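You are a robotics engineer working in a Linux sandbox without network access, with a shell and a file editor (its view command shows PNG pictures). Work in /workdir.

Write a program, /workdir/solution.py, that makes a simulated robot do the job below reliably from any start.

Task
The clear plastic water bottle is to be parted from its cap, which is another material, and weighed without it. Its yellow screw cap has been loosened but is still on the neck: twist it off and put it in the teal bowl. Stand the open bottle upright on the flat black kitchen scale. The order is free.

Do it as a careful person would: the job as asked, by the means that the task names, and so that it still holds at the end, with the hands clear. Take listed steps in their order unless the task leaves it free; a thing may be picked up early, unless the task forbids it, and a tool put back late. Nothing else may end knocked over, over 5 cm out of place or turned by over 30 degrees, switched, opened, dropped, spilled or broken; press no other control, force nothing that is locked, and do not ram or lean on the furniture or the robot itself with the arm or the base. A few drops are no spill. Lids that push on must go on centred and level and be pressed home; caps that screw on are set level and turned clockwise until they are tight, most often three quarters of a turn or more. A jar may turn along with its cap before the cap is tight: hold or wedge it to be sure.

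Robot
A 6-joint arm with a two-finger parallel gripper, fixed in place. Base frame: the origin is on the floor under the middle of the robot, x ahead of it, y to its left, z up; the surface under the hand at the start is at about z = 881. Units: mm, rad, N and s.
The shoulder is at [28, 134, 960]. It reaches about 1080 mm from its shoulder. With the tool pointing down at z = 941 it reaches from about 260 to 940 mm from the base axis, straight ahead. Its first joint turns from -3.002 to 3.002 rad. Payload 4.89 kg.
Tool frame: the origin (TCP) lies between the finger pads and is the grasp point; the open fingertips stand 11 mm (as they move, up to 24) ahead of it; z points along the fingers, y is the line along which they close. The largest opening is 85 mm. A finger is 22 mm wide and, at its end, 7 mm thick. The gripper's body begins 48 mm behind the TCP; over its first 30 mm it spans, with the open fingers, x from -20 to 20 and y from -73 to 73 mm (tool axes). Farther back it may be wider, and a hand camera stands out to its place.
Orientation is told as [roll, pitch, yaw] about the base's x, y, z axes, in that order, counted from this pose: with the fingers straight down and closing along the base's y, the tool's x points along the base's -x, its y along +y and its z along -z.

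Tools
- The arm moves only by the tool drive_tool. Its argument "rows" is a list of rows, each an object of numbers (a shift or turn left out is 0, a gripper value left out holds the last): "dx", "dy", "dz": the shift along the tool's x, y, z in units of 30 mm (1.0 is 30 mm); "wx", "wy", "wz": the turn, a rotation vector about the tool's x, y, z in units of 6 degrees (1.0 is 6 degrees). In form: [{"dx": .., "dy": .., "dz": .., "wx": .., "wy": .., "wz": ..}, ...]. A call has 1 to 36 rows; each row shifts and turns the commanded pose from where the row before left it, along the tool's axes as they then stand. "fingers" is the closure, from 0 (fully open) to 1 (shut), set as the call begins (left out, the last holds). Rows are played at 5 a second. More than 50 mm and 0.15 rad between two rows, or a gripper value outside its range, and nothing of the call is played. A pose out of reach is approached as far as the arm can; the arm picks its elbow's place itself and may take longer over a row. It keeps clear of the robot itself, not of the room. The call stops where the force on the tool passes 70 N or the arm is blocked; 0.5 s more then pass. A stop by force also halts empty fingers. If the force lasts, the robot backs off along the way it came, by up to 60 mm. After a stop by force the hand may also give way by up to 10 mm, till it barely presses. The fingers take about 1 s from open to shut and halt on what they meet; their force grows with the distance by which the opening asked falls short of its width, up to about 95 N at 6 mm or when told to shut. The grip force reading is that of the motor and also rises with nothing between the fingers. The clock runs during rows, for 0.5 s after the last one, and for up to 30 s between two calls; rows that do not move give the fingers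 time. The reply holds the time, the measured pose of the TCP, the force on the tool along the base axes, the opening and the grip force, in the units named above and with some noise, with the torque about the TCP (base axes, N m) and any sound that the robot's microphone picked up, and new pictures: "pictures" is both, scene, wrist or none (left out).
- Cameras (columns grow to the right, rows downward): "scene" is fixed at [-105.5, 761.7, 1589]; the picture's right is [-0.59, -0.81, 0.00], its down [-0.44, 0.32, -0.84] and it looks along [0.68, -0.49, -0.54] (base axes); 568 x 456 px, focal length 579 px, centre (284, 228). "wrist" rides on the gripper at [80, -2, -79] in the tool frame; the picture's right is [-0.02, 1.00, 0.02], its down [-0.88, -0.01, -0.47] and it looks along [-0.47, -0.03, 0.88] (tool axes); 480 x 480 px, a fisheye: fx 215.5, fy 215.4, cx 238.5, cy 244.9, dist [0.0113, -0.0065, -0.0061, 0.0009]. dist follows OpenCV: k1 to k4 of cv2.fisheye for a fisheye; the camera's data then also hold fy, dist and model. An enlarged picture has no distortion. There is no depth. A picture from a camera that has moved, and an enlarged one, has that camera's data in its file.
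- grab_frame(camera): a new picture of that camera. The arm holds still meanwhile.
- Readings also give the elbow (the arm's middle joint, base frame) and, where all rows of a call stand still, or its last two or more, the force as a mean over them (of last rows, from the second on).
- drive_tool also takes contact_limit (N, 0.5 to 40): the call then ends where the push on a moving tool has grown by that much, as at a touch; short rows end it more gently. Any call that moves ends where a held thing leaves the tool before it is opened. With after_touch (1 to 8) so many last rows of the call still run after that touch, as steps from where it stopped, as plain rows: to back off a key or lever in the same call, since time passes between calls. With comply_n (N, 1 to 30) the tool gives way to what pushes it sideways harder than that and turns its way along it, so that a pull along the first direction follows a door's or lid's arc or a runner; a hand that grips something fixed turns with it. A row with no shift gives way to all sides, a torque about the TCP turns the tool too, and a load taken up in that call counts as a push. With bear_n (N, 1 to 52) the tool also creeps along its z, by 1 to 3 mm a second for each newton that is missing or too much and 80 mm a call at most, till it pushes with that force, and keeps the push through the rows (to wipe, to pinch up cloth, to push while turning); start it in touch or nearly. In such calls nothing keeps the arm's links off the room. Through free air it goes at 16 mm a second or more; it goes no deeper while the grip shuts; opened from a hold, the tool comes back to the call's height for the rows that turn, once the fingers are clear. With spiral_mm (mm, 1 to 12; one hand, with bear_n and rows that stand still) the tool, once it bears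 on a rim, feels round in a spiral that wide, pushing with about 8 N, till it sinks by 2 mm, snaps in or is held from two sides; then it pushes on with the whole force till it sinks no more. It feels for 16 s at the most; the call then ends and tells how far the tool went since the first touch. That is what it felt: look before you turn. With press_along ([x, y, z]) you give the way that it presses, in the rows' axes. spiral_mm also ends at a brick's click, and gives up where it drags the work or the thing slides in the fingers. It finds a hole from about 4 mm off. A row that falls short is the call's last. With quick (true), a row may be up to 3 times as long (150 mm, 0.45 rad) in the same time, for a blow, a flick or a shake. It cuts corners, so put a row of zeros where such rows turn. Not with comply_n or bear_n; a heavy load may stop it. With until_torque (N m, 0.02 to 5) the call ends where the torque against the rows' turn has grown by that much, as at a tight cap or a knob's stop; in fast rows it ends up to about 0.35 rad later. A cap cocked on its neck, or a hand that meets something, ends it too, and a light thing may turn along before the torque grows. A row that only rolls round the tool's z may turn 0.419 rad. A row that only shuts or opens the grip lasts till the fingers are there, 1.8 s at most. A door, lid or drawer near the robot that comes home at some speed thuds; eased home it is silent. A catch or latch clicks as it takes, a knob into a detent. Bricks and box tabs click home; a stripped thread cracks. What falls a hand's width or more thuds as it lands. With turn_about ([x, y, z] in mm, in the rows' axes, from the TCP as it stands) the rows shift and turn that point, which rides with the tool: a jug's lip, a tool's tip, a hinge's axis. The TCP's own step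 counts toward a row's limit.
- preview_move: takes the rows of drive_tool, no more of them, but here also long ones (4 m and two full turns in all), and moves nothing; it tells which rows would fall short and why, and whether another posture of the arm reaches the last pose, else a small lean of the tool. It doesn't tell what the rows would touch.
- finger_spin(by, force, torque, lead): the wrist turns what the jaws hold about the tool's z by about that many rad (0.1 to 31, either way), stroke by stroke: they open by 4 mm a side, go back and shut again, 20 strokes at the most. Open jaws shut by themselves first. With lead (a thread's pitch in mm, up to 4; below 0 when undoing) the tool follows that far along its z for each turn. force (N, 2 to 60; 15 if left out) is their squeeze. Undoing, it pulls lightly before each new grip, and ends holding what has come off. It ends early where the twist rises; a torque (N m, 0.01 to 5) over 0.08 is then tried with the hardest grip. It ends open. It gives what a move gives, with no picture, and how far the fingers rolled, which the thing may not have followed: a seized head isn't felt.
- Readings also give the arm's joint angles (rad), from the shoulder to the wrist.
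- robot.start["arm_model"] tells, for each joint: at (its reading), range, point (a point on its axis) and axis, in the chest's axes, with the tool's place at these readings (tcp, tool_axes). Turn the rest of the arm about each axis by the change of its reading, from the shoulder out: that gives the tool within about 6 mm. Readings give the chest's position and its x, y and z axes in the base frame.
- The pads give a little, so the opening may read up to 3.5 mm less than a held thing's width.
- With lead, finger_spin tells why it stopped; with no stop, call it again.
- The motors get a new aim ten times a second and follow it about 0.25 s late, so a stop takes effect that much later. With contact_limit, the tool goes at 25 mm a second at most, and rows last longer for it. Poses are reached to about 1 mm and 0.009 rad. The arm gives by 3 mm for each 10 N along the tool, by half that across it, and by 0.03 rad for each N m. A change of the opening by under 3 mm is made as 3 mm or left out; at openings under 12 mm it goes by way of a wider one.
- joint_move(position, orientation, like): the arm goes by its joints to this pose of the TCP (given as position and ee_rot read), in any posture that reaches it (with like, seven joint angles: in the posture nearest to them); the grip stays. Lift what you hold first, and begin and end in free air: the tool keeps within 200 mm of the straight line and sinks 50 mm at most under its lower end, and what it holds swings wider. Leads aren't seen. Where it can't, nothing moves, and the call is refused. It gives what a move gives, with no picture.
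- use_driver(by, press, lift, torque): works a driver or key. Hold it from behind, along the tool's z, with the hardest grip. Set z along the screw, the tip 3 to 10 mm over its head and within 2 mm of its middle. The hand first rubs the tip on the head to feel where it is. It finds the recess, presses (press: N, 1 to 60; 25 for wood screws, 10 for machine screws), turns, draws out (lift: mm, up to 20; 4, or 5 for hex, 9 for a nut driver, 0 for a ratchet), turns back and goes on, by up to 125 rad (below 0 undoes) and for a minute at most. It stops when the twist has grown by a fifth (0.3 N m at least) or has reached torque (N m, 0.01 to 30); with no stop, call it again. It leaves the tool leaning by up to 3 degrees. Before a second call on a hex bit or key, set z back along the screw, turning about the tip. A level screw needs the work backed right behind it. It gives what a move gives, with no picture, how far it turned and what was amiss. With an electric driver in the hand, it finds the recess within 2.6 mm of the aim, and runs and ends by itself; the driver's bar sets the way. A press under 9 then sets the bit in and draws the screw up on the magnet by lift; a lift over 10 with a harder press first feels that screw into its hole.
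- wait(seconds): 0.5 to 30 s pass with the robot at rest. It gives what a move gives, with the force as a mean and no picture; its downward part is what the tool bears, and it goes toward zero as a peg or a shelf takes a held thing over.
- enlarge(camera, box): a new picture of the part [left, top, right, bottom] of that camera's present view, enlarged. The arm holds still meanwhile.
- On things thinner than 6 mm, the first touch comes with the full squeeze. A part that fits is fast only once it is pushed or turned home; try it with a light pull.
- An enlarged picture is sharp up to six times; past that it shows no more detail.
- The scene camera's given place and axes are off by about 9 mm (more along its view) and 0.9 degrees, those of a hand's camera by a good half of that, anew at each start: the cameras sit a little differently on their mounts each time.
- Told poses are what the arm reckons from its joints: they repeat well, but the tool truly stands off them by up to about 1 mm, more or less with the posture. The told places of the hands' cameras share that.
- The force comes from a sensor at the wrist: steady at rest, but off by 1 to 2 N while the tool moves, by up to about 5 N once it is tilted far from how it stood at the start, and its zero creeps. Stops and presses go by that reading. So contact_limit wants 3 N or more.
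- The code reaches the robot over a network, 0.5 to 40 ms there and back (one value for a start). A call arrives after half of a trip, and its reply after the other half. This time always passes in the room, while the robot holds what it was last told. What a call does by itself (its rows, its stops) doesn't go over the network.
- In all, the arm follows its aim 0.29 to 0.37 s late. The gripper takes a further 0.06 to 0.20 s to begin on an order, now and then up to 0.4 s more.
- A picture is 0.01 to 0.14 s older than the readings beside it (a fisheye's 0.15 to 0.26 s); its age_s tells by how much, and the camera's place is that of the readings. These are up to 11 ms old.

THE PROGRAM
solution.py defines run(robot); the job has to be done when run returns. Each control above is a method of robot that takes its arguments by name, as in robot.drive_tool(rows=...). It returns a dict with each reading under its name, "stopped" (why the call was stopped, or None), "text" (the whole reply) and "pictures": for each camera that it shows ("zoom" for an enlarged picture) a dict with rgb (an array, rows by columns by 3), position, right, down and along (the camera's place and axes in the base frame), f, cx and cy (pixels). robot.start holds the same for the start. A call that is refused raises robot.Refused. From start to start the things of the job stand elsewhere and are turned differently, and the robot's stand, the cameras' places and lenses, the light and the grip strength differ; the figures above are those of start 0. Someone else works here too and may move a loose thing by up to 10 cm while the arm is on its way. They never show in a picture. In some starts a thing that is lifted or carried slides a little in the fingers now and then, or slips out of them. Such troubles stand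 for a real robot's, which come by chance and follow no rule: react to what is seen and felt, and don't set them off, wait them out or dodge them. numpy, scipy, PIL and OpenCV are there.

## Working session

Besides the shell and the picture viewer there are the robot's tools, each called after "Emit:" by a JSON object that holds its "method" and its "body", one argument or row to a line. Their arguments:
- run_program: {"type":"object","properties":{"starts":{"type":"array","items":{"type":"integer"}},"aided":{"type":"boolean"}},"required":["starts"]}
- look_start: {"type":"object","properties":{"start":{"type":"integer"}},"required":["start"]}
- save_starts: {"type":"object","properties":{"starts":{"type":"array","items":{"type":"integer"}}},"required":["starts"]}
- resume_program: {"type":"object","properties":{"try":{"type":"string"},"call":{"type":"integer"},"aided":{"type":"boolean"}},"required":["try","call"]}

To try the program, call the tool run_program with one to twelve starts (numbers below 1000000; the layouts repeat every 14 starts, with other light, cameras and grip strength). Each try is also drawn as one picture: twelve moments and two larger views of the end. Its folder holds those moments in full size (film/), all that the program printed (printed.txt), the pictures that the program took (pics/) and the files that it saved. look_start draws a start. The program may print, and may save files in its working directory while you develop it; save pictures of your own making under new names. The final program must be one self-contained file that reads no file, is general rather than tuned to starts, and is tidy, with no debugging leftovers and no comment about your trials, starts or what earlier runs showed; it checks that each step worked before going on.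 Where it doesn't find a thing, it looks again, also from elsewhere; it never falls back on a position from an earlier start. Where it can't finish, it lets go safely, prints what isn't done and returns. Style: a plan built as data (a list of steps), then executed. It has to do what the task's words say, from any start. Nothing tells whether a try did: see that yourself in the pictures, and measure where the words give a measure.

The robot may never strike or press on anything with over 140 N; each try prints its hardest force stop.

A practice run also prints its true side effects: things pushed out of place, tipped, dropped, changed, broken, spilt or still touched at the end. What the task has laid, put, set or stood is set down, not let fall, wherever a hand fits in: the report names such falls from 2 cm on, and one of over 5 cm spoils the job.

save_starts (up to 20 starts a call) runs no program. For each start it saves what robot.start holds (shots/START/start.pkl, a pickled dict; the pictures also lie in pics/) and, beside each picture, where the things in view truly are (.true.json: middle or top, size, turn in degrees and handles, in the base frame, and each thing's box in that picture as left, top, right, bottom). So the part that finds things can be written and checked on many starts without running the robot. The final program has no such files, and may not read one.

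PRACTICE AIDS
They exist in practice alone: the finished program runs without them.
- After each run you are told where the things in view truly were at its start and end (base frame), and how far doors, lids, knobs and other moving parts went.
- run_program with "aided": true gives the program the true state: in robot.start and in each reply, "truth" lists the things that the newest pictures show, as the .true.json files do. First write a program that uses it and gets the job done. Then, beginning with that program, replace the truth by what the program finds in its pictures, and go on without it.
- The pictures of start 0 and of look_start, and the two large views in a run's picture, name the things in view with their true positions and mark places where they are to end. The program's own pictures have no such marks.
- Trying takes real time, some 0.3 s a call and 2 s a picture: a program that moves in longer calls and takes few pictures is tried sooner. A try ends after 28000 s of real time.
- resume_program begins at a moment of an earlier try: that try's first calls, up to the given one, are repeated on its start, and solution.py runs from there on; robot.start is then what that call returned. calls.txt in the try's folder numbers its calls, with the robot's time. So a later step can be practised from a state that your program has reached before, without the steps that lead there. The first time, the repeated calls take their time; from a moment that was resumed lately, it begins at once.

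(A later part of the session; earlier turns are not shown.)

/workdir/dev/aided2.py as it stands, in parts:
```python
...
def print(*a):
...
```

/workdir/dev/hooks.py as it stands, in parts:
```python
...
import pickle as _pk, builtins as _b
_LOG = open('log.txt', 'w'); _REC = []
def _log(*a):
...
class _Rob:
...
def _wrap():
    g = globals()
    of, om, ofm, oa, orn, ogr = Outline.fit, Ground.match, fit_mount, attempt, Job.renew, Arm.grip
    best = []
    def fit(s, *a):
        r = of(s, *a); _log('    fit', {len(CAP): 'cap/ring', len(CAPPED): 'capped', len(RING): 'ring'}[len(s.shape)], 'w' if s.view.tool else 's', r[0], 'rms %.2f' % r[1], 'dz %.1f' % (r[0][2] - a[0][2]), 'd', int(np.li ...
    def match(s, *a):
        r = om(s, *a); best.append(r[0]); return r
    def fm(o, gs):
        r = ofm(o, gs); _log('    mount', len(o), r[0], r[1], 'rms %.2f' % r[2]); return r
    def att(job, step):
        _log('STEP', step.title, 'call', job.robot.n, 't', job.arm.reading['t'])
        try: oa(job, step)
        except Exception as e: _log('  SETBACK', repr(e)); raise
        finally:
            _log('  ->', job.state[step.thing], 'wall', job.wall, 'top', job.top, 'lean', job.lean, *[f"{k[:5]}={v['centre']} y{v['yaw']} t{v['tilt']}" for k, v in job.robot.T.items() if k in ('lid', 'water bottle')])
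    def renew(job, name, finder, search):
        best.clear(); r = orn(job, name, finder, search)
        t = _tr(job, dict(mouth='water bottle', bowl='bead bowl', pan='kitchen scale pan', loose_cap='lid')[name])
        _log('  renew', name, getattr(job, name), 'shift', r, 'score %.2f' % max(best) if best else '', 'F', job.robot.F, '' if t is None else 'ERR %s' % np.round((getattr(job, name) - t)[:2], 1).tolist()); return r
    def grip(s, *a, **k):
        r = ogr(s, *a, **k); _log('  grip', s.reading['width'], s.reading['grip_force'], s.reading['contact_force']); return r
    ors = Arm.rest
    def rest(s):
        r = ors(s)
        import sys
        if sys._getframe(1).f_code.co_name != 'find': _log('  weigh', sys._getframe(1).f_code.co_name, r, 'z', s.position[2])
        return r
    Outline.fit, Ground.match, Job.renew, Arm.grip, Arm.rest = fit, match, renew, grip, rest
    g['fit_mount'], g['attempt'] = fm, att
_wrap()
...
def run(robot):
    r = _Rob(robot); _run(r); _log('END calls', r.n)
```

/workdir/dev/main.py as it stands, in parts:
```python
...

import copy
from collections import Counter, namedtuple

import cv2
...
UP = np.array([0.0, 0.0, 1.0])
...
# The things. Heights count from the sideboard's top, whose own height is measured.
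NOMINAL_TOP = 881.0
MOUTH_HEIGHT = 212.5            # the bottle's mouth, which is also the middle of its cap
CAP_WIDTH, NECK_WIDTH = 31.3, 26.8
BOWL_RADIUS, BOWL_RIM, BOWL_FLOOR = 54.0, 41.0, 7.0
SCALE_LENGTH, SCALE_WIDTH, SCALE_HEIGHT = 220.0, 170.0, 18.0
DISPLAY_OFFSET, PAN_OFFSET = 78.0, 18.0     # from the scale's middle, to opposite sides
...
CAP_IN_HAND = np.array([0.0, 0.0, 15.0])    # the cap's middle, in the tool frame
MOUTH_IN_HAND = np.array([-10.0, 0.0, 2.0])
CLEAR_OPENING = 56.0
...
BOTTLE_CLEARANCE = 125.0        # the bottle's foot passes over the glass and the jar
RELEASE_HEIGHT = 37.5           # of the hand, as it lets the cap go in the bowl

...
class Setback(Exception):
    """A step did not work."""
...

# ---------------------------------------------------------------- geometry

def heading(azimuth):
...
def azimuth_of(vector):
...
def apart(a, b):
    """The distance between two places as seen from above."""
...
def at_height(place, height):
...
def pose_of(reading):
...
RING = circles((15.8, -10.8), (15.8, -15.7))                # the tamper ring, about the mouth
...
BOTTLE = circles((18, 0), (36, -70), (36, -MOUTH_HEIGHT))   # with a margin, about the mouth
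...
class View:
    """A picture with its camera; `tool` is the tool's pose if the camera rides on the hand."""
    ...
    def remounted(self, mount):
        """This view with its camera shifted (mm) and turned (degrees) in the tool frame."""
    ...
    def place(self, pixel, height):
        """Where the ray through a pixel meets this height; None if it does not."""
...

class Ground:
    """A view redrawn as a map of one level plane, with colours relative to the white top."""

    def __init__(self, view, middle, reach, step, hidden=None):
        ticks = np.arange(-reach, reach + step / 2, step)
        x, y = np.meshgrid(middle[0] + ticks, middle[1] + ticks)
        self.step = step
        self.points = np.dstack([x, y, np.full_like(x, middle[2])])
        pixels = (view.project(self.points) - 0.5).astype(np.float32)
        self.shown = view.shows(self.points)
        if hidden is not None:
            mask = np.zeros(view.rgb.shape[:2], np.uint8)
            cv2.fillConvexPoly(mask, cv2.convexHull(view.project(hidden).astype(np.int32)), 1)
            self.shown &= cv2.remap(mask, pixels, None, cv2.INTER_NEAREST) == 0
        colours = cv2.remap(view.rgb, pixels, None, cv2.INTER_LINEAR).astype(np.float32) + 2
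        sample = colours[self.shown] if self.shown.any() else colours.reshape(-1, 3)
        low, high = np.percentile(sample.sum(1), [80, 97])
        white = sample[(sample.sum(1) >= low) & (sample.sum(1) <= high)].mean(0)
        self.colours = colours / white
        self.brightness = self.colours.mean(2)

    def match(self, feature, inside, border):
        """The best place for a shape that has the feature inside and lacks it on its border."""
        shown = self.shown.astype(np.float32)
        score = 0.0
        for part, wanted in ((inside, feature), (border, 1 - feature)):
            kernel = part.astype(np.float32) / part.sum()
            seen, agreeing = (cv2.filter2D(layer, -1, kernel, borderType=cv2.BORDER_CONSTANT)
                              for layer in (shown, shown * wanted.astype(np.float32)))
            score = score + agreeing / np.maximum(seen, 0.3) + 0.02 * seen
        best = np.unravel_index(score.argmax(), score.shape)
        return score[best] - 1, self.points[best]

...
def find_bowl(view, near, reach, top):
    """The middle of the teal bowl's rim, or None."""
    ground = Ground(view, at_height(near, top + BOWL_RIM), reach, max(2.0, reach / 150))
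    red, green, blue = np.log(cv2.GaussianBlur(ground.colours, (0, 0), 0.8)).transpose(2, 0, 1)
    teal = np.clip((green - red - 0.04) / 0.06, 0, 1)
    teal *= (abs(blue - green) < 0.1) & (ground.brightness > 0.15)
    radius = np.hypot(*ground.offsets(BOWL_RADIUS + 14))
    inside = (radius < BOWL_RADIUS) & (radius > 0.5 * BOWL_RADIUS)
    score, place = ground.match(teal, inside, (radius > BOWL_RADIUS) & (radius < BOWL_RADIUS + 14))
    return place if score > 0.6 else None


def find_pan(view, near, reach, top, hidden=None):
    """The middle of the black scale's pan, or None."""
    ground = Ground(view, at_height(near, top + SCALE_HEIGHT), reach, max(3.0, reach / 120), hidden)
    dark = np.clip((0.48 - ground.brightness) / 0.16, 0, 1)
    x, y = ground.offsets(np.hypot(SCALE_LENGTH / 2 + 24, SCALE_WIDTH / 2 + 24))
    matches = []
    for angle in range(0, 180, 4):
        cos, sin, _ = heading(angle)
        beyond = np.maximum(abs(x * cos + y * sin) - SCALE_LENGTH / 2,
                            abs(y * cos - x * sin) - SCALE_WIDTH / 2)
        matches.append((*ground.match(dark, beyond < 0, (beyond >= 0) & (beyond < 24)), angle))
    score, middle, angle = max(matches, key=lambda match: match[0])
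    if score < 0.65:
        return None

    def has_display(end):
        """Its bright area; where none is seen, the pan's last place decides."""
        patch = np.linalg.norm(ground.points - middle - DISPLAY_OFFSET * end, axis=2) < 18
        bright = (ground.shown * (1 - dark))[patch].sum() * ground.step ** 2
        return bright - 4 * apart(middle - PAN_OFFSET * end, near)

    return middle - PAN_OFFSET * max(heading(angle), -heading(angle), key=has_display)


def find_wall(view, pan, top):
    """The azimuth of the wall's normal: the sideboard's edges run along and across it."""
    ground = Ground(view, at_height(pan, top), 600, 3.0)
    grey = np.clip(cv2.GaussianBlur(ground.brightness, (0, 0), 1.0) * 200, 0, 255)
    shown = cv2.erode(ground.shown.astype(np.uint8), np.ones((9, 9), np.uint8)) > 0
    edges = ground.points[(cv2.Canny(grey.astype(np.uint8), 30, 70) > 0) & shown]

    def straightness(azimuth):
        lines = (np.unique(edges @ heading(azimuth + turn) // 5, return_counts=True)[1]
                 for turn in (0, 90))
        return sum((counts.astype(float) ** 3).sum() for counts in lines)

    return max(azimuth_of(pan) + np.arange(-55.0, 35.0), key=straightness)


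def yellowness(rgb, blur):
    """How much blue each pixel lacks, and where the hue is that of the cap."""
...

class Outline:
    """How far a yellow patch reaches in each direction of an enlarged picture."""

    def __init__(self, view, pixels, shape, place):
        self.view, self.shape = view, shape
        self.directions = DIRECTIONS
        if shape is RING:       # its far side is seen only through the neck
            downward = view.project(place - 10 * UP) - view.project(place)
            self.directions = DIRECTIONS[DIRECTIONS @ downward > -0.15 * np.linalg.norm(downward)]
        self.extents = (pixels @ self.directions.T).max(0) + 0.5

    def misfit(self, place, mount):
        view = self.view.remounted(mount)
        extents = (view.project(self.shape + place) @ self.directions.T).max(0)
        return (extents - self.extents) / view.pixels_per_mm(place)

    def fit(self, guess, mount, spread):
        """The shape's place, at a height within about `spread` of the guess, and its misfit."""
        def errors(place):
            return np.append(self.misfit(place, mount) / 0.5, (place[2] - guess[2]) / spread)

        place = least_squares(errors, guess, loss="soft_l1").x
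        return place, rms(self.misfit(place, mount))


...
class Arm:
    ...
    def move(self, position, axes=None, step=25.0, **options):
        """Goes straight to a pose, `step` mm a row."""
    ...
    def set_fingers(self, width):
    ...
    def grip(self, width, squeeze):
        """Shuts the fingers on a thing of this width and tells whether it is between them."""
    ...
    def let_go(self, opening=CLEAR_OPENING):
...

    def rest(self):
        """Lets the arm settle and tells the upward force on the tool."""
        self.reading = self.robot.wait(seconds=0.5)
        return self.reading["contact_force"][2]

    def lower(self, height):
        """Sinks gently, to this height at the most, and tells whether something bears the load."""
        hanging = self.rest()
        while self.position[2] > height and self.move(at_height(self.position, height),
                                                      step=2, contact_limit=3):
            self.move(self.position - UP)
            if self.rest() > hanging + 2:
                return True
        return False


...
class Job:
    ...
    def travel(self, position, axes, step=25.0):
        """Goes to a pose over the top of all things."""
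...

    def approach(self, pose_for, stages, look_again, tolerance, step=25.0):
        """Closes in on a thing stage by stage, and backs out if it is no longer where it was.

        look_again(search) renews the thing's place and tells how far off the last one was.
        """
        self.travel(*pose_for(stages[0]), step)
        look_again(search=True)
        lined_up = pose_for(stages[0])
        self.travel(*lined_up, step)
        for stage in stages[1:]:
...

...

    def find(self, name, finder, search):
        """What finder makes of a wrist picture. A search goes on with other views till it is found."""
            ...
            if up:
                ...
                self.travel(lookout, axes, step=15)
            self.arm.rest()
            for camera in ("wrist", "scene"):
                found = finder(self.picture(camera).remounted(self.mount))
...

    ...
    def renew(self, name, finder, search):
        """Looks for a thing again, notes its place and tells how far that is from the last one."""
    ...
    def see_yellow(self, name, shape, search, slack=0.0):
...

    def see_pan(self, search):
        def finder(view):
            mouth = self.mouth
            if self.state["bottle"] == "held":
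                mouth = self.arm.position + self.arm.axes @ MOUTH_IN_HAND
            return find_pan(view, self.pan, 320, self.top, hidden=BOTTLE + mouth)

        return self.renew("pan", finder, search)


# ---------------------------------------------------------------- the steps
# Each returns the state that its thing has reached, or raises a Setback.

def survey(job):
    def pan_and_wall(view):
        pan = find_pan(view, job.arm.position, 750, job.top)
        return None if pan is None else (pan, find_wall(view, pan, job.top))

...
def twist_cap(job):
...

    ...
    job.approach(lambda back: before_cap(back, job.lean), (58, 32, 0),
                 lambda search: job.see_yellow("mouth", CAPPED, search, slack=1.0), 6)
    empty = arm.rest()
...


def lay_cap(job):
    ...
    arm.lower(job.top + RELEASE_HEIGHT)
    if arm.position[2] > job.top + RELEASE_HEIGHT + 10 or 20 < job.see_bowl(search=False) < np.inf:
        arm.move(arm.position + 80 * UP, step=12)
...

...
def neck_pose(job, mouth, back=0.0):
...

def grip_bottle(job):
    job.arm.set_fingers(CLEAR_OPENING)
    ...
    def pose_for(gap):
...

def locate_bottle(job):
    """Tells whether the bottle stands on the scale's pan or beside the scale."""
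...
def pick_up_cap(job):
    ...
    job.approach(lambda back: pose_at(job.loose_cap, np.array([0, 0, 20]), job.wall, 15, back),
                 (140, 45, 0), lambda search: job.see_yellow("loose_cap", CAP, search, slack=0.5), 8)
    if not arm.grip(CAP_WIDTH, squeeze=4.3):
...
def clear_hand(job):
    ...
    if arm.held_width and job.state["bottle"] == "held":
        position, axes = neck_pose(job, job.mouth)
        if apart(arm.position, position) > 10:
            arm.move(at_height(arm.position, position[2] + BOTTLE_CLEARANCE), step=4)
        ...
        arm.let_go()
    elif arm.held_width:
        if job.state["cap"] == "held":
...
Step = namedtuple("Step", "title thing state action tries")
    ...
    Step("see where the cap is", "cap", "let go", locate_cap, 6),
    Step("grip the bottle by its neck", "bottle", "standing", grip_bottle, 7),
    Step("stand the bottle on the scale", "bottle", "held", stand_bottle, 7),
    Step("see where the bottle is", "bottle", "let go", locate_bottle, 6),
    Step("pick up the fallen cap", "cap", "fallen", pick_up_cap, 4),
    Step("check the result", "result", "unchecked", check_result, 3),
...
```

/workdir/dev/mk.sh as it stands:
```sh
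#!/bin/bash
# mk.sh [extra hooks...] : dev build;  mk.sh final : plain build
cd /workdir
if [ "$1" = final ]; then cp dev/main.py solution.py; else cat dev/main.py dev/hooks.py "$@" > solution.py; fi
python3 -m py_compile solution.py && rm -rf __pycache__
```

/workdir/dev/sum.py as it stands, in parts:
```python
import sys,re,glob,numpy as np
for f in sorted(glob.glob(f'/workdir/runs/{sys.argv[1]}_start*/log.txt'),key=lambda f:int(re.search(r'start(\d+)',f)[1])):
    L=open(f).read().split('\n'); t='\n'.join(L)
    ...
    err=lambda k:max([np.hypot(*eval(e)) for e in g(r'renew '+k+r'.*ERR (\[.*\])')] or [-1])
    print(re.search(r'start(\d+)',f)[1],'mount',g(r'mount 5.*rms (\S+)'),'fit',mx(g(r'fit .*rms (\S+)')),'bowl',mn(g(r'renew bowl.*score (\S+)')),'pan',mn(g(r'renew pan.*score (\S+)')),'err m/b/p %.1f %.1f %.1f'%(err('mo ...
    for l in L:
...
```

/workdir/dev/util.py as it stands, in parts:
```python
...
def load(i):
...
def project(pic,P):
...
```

```bash
cd /workdir; python3 - <<'E'
s=open('dev/main.py').read()
def rep(a,b):
    global s
    assert s.count(a)==1,(s.count(a),a)
    s=s.replace(a,b)
def between(a,b,new):
    global s
    i=s.index(a); j=s.index(b,i); s=s[:i]+new+s[j:]
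rep("import copy\n","import copy\nimport time\n")
rep("MOUTH_HEIGHT = 212.5 ","MOUTH_HEIGHT = 211.5 ")
rep("MOUTH_IN_HAND = np.array([-10.0, 0.0, 2.0])","MOUTH_IN_HAND = np.array([-8.5, 0.0, 4.0])")
rep("RELEASE_HEIGHT = 37.5 ","SAG_LIMIT = 5.0                 # a bottle that has slid down farther is gripped anew\nRELEASE_HEIGHT = 37.5 ")
between("        sample = colours[self.shown]","        self.brightness","""        sample = colours[self.shown] if self.shown.any() else colours.reshape(-1, 3)
        unclipped = sample[sample.max(1) < 250]
        cast = bright_mean(unclipped if len(unclipped) > 100 else sample)
        self.colours = colours / cast * cast.mean() / bright_mean(sample).mean()
""")
rep('''class Ground:''','''def bright_mean(colours):
    sums = colours.sum(1)
    low, high = np.percentile(sums, [80, 97], method="nearest")
    return colours[(sums >= low) & (sums <= high)].mean(0)


class Ground:''')
rep('''        best = np.unravel_index''','''        score *= np.linalg.norm(self.points[..., :2], axis=2) > STAND_RADIUS
        best = np.unravel_index''')
rep("NOMINAL_TOP = 881.0\n","NOMINAL_TOP = 881.0\nSTAND_RADIUS = 330.0            # what is seen this near the base is the robot itself\n")
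rep("teal *= (abs(blue - green) < 0.1) & (ground.brightness > 0.15)","teal *= (blue - green > -0.2) & (blue - green < 0.1) & (ground.brightness > 0.15)")
rep('''def find_pan(view, near, reach, top, hidden=None):
    """The middle of the black scale's pan, or None."""
    ground = Ground(view, at_height(near, top + SCALE_HEIGHT), reach, max(3.0, reach / 120), hidden)
''','''def find_pan(view, near, reach, top, hidden=None, needs_display=False):
    """The middle of the black scale's pan, or None."""
    ground = Ground(view, at_height(near, top + SCALE_HEIGHT), reach, max(3.5, reach / 120), hidden)
''')
between("    def has_display(end):","def find_wall",'''    def display_area(end):
        patch = np.linalg.norm(ground.points - middle - DISPLAY_OFFSET * end, axis=2) < 18
        return (ground.shown * (1 - dark))[patch].sum() * ground.step ** 2

    # Where the display is out of view, the pan's last place tells the two ends apart.
    front = max(heading(angle), -heading(angle),
                key=lambda end: display_area(end) - 4 * apart(middle - PAN_OFFSET * end, near))
    return None if needs_display and display_area(front) < 250 else middle - PAN_OFFSET * front


''')
rep('''class Outline:''','''def ring_sag(view, mouth):
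    """How far the tamper ring sits below its place under this mouth; None if it is not seen."""
    front = azimuth_of(view.origin - mouth)
    arc = np.array([CAP_WIDTH / 2 * heading(front + turn) for turn in range(-30, 31, 5)])
    sags = np.arange(-8.0, 32.0, 0.5)
    points = mouth + arc + (RING[:, 2].mean() - sags[:, None, None]) * UP
    lack, _ = yellowness(view.rgb, 0.7)
    profile = cv2.remap(lack, (view.project(points) - 0.5).astype(np.float32), None, cv2.INTER_LINEAR)
    band = np.convolve(profile.mean(1), np.ones(9) / 9, "same")
    return sags[band.argmax()] if band.max() > 0.35 else None


class Outline:''')
between("    def approach(self","    def find(self",'''    def approach(self, pose_for, stages, look_again, tolerance):
        """Closes in on a thing stage by stage, and backs out if it is no longer where it was.

        look_again(search) renews the thing's place and tells how far off the last one was.
        """
        self.travel(*pose_for(stages[0]))
        look_again(search=True)
        lined_up = pose_for(stages[0])
        self.travel(*lined_up)
        for stage in stages[1:]:
            options = {"step": 5, "contact_limit": 4} if stage == stages[-1] else {"step": 15}
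            touched = self.arm.move(*pose_for(stage), **options)
            if touched or look_again(search=False) > tolerance:
                self.arm.move(*lined_up, step=12)
                raise Setback("the way is barred" if touched else "it is no longer where it was")

    def picture(self, camera, box=None):
        if box is None:
            reply = self.robot.grab_frame(camera=camera)
        else:
            reply = self.robot.enlarge(camera=camera, box=box)
        return View(reply["pictures"][camera if box is None else "zoom"],
                    pose_of(reply) if camera == "wrist" else None)

''')
rep('''            self.arm.rest()
            for camera''','''            time.sleep(0.5)     # a picture lags behind the arm
            for camera''')
rep('''    def rest(self):
        """Lets the arm settle and tells the upward force on the tool."""''','''    def upward_force(self):''')
s=s.replace("self.rest()","self.upward_force()").replace("arm.rest()","arm.upward_force()")
between("    def see_pan(self","# ------------------------------------------------------------",'''    def see_pan(self, search):
        def finder(view):
            mouth = self.held_mouth() if self.arm.held_width else self.mouth
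            return find_pan(view, self.pan, 300, self.top, hidden=BOTTLE + mouth)

        return self.renew("pan", finder, search)

    def held_mouth(self):
        return self.arm.position + self.arm.axes @ MOUTH_IN_HAND

    def sag(self):
        """How far the bottle has slid down in the fingers."""
        return ring_sag(self.picture("wrist").remounted(self.mount), self.held_mouth()) or 0.0


''')
rep("pan = find_pan(view, job.arm.position, 750, job.top)","pan = find_pan(view, job.arm.position, 750, job.top, needs_display=True)")
rep("CAPPED, search, slack=1.0), 6)","CAPPED, search, slack=1.0), 4)")
rep("job.top + RELEASE_HEIGHT + 10 or","job.top + RELEASE_HEIGHT + 14 or")
between("def grip_bottle","def locate_bottle",'''def lift_bottle(job):
    arm = job.arm
    arm.set_fingers(CLEAR_OPENING)
    job.approach(lambda back: neck_pose(job, job.mouth, back),
                 (80, 45, 0), lambda search: job.see_yellow("mouth", RING, search), 7)
    if not arm.grip(NECK_WIDTH, squeeze=12.8):
        arm.let_go()
        raise Setback("the fingers missed the neck")
    job.state["bottle"], standing = "held", arm.position
    for height, step in ((30, 3), (BOTTLE_CLEARANCE, 10)):
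        arm.move(standing + height * UP, step=step)
        sag = job.sag()
        if sag > SAG_LIMIT:
            put_bottle_back(job, sag)
            raise Setback("it has slid in the fingers")
    return "held"


def put_bottle_back(job, sag):
    """Stands the bottle where it was lifted, from above that place."""
    arm, standing = job.arm, neck_pose(job, job.mouth)[0][2]
    arm.move(at_height(arm.position, min(arm.position[2], standing + sag + 18)), step=12)
    arm.lower(standing - 8)
    arm.let_go()
    job.state["bottle"] = "standing"


def stand_bottle(job):
    def over_pan(gap):
        return neck_pose(job, job.pan + (MOUTH_HEIGHT + gap) * UP)[0]

    arm, carry = job.arm, BOTTLE_CLEARANCE - SCALE_HEIGHT
    if arm.position[2] < over_pan(carry)[2] - 5:
        arm.move(at_height(arm.position, over_pan(carry)[2]), step=10)
    arm.move(over_pan(carry), step=22)
    job.see_pan(search=True)
    if apart(arm.position, over_pan(carry)) > 25:
        arm.move(over_pan(carry), step=22)
    arm.move(over_pan(job.sag() + 20), step=15)
    if (job.see_pan(search=False) > 20 or not arm.lower(over_pan(-8)[2])
            or 20 < job.see_pan(search=False) < np.inf):
        raise Setback("the bottle is not down on the scale's pan")
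    job.mouth = at_height(job.held_mouth(), job.pan[2] + MOUTH_HEIGHT)
    arm.let_go()
    return "let go"


''')
rep("(140, 45, 0), lambda","(140, 0), lambda")
between('''        position, axes = neck_pose(job, job.mouth)
        if apart''',"    elif arm.held_width:",'''        above = neck_pose(job, job.mouth + BOTTLE_CLEARANCE * UP)[0]
        arm.move(at_height(arm.position, above[2]), step=10)
        arm.move(above, step=22)
        put_bottle_back(job, job.sag())
''')
between('''    Step("grip the bottle by its neck"''','''    Step("pick up the fallen''','''    Step("lift the bottle by its neck", "bottle", "standing", lift_bottle, 14),
    Step("stand the bottle on the scale", "bottle", "held", stand_bottle, 6),
    Step("see where the bottle is", "bottle", "let go", locate_bottle, 14),
''')
open('dev/main.py','w').write(s)
h=open('dev/hooks.py').read()
h=h.replace("Arm.rest","Arm.upward_force").replace("'F', job.robot.F, ","")
h=h.replace("    g['fit_mount']","""    osg = ring_sag
    def sg(v, m):
        r = osg(v, m); t = _R[0].T.get('water bottle'); _log('  sag', r, '' if t is None else 'true %.1f' % (m[2] - t['centre'][2] - 105)); return r
    g['ring_sag'] = sg
    g['fit_mount']""").replace("_REC = []","_R = []").replace("r = _Rob(robot);","r = _Rob(robot); _R.append(r);")
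open('dev/hooks.py','w').write(h)
t=open('dev/sum.py').read()
t=t.replace(",L[-2][:16])",",'sag',g(r'sag (\\S+ ?(?:true \\S+)?)'))").replace("print(re.search","pr(re.search").replace("for f in sorted","pr=lambda *a:print(' '.join(map(str,a)).replace(\"'\",'').replace(' true ','/'))\nfor f in sorted")
open('dev/sum.py','w').write(t)
E
dev/mk.sh; cat > dev/t5.py <<'E'
from util import *
from main import *
for s in [1,7,9,11,22,26]:
    D=pickle.load(open(f'runs/011_start{s}/data.pkl','rb')); out=[]
    for d in D:
        if d['tag'] in('held0','held1','held2','scale0','scale1','set'):
            tool=pose_of(dict(position=d['p'],ee_rot=d['rot'])); v=View(d['pic'],tool)
            m=np.array(d['T']['water bottle']['centre'])+105*UP
            out.append((ring_sag(v,m),ring_sag(v,m+15*UP)))
    print(s,[(float(a),float(b)) for a,b in out])
E
python3 dev/t5.py
```

```text
1 [(-4.5, 10.5), (-5.0, 10.0), (-4.5, 10.5), (-5.0, 10.0), (-5.5, 9.5), (-4.5, 10.5)]
7 [(-4.0, 11.0), (-4.0, 11.0), (-3.5, 11.5), (-3.0, 12.0), (-3.5, 11.5), (-4.0, 11.0)]
9 [(6.0, 21.0), (6.5, 21.5), (5.5, 20.5), (6.5, 21.5), (6.5, 21.5), (6.0, 21.0)]
11 [(0.0, 15.0), (0.0, 15.0), (-0.5, 14.5), (0.5, 15.5), (0.5, 15.5), (-0.5, 14.5)]
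22 [(-3.0, 12.0), (-3.5, 11.5), (-3.5, 11.5), (-3.0, 12.0), (-3.5, 11.5), (-3.5, 11.5)]
26 [(-4.0, 11.0), (-4.5, 10.5), (-3.5, 11.5), (-3.5, 11.5), (-4.5, 10.5), (-4.5, 10.5)]
```

Emit:
{"method": "save_starts", "body": {
  "starts": [32,39,42,43,44,45,46,47,48,49,50,51,52,53,54,55,56,57,58,59]
}}

```text
shots/32: start.pkl, pics/000_scene.true.json, pics/000_wrist.true.json
shots/39: start.pkl, pics/000_scene.true.json, pics/000_wrist.true.json
shots/42: start.pkl, pics/000_scene.true.json, pics/000_wrist.true.json
shots/43: start.pkl, pics/000_scene.true.json, pics/000_wrist.true.json
shots/44: start.pkl, pics/000_scene.true.json, pics/000_wrist.true.json
shots/45: start.pkl, pics/000_scene.true.json, pics/000_wrist.true.json
shots/46: start.pkl, pics/000_scene.true.json, pics/000_wrist.true.json
shots/47: start.pkl, pics/000_scene.true.json, pics/000_wrist.true.json
shots/48: start.pkl, pics/000_scene.true.json, pics/000_wrist.true.json
shots/49: start.pkl, pics/000_scene.true.json, pics/000_wrist.true.json
shots/50: start.pkl, pics/000_scene.true.json, pics/000_wrist.true.json
shots/51: start.pkl, pics/000_scene.true.json, pics/000_wrist.true.json
shots/52: start.pkl, pics/000_scene.true.json, pics/000_wrist.true.json
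shots/53: start.pkl, pics/000_scene.true.json, pics/000_wrist.true.json
shots/54: start.pkl, pics/000_scene.true.json, pics/000_wrist.true.json
shots/55: start.pkl, pics/000_scene.true.json, pics/000_wrist.true.json
shots/56: start.pkl, pics/000_scene.true.json, pics/000_wrist.true.json
shots/57: start.pkl, pics/000_scene.true.json, pics/000_wrist.true.json
shots/58: start.pkl, pics/000_scene.true.json, pics/000_wrist.true.json
shots/59: start.pkl, pics/000_scene.true.json, pics/000_wrist.true.json
```

Emit:
{"method": "save_starts", "body": {
  "starts": [60,61,62,63,64,65,66,67,68,69,70,71,72,73,74,75,76,77,78,79]
}}

```text
shots/60: start.pkl, pics/000_scene.true.json, pics/000_wrist.true.json
shots/61: start.pkl, pics/000_scene.true.json, pics/000_wrist.true.json
shots/62: start.pkl, pics/000_scene.true.json, pics/000_wrist.true.json
shots/63: start.pkl, pics/000_scene.true.json, pics/000_wrist.true.json
shots/64: start.pkl, pics/000_scene.true.json, pics/000_wrist.true.json
shots/65: start.pkl, pics/000_scene.true.json, pics/000_wrist.true.json
shots/66: start.pkl, pics/000_scene.true.json, pics/000_wrist.true.json
shots/67: start.pkl, pics/000_scene.true.json, pics/000_wrist.true.json
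shots/68: start.pkl, pics/000_scene.true.json, pics/000_wrist.true.json
shots/69: start.pkl, pics/000_scene.true.json, pics/000_wrist.true.json
shots/70: start.pkl, pics/000_scene.true.json, pics/000_wrist.true.json
shots/71: start.pkl, pics/000_scene.true.json, pics/000_wrist.true.json
shots/72: start.pkl, pics/000_scene.true.json, pics/000_wrist.true.json
shots/73: start.pkl, pics/000_scene.true.json, pics/000_wrist.true.json
shots/74: start.pkl, pics/000_scene.true.json, pics/000_wrist.true.json
shots/75: start.pkl, pics/000_scene.true.json, pics/000_wrist.true.json
shots/76: start.pkl, pics/000_scene.true.json, pics/000_wrist.true.json
shots/77: start.pkl, pics/000_scene.true.json, pics/000_wrist.true.json
shots/78: start.pkl, pics/000_scene.true.json, pics/000_wrist.true.json
shots/79: start.pkl, pics/000_scene.true.json, pics/000_wrist.true.json
```

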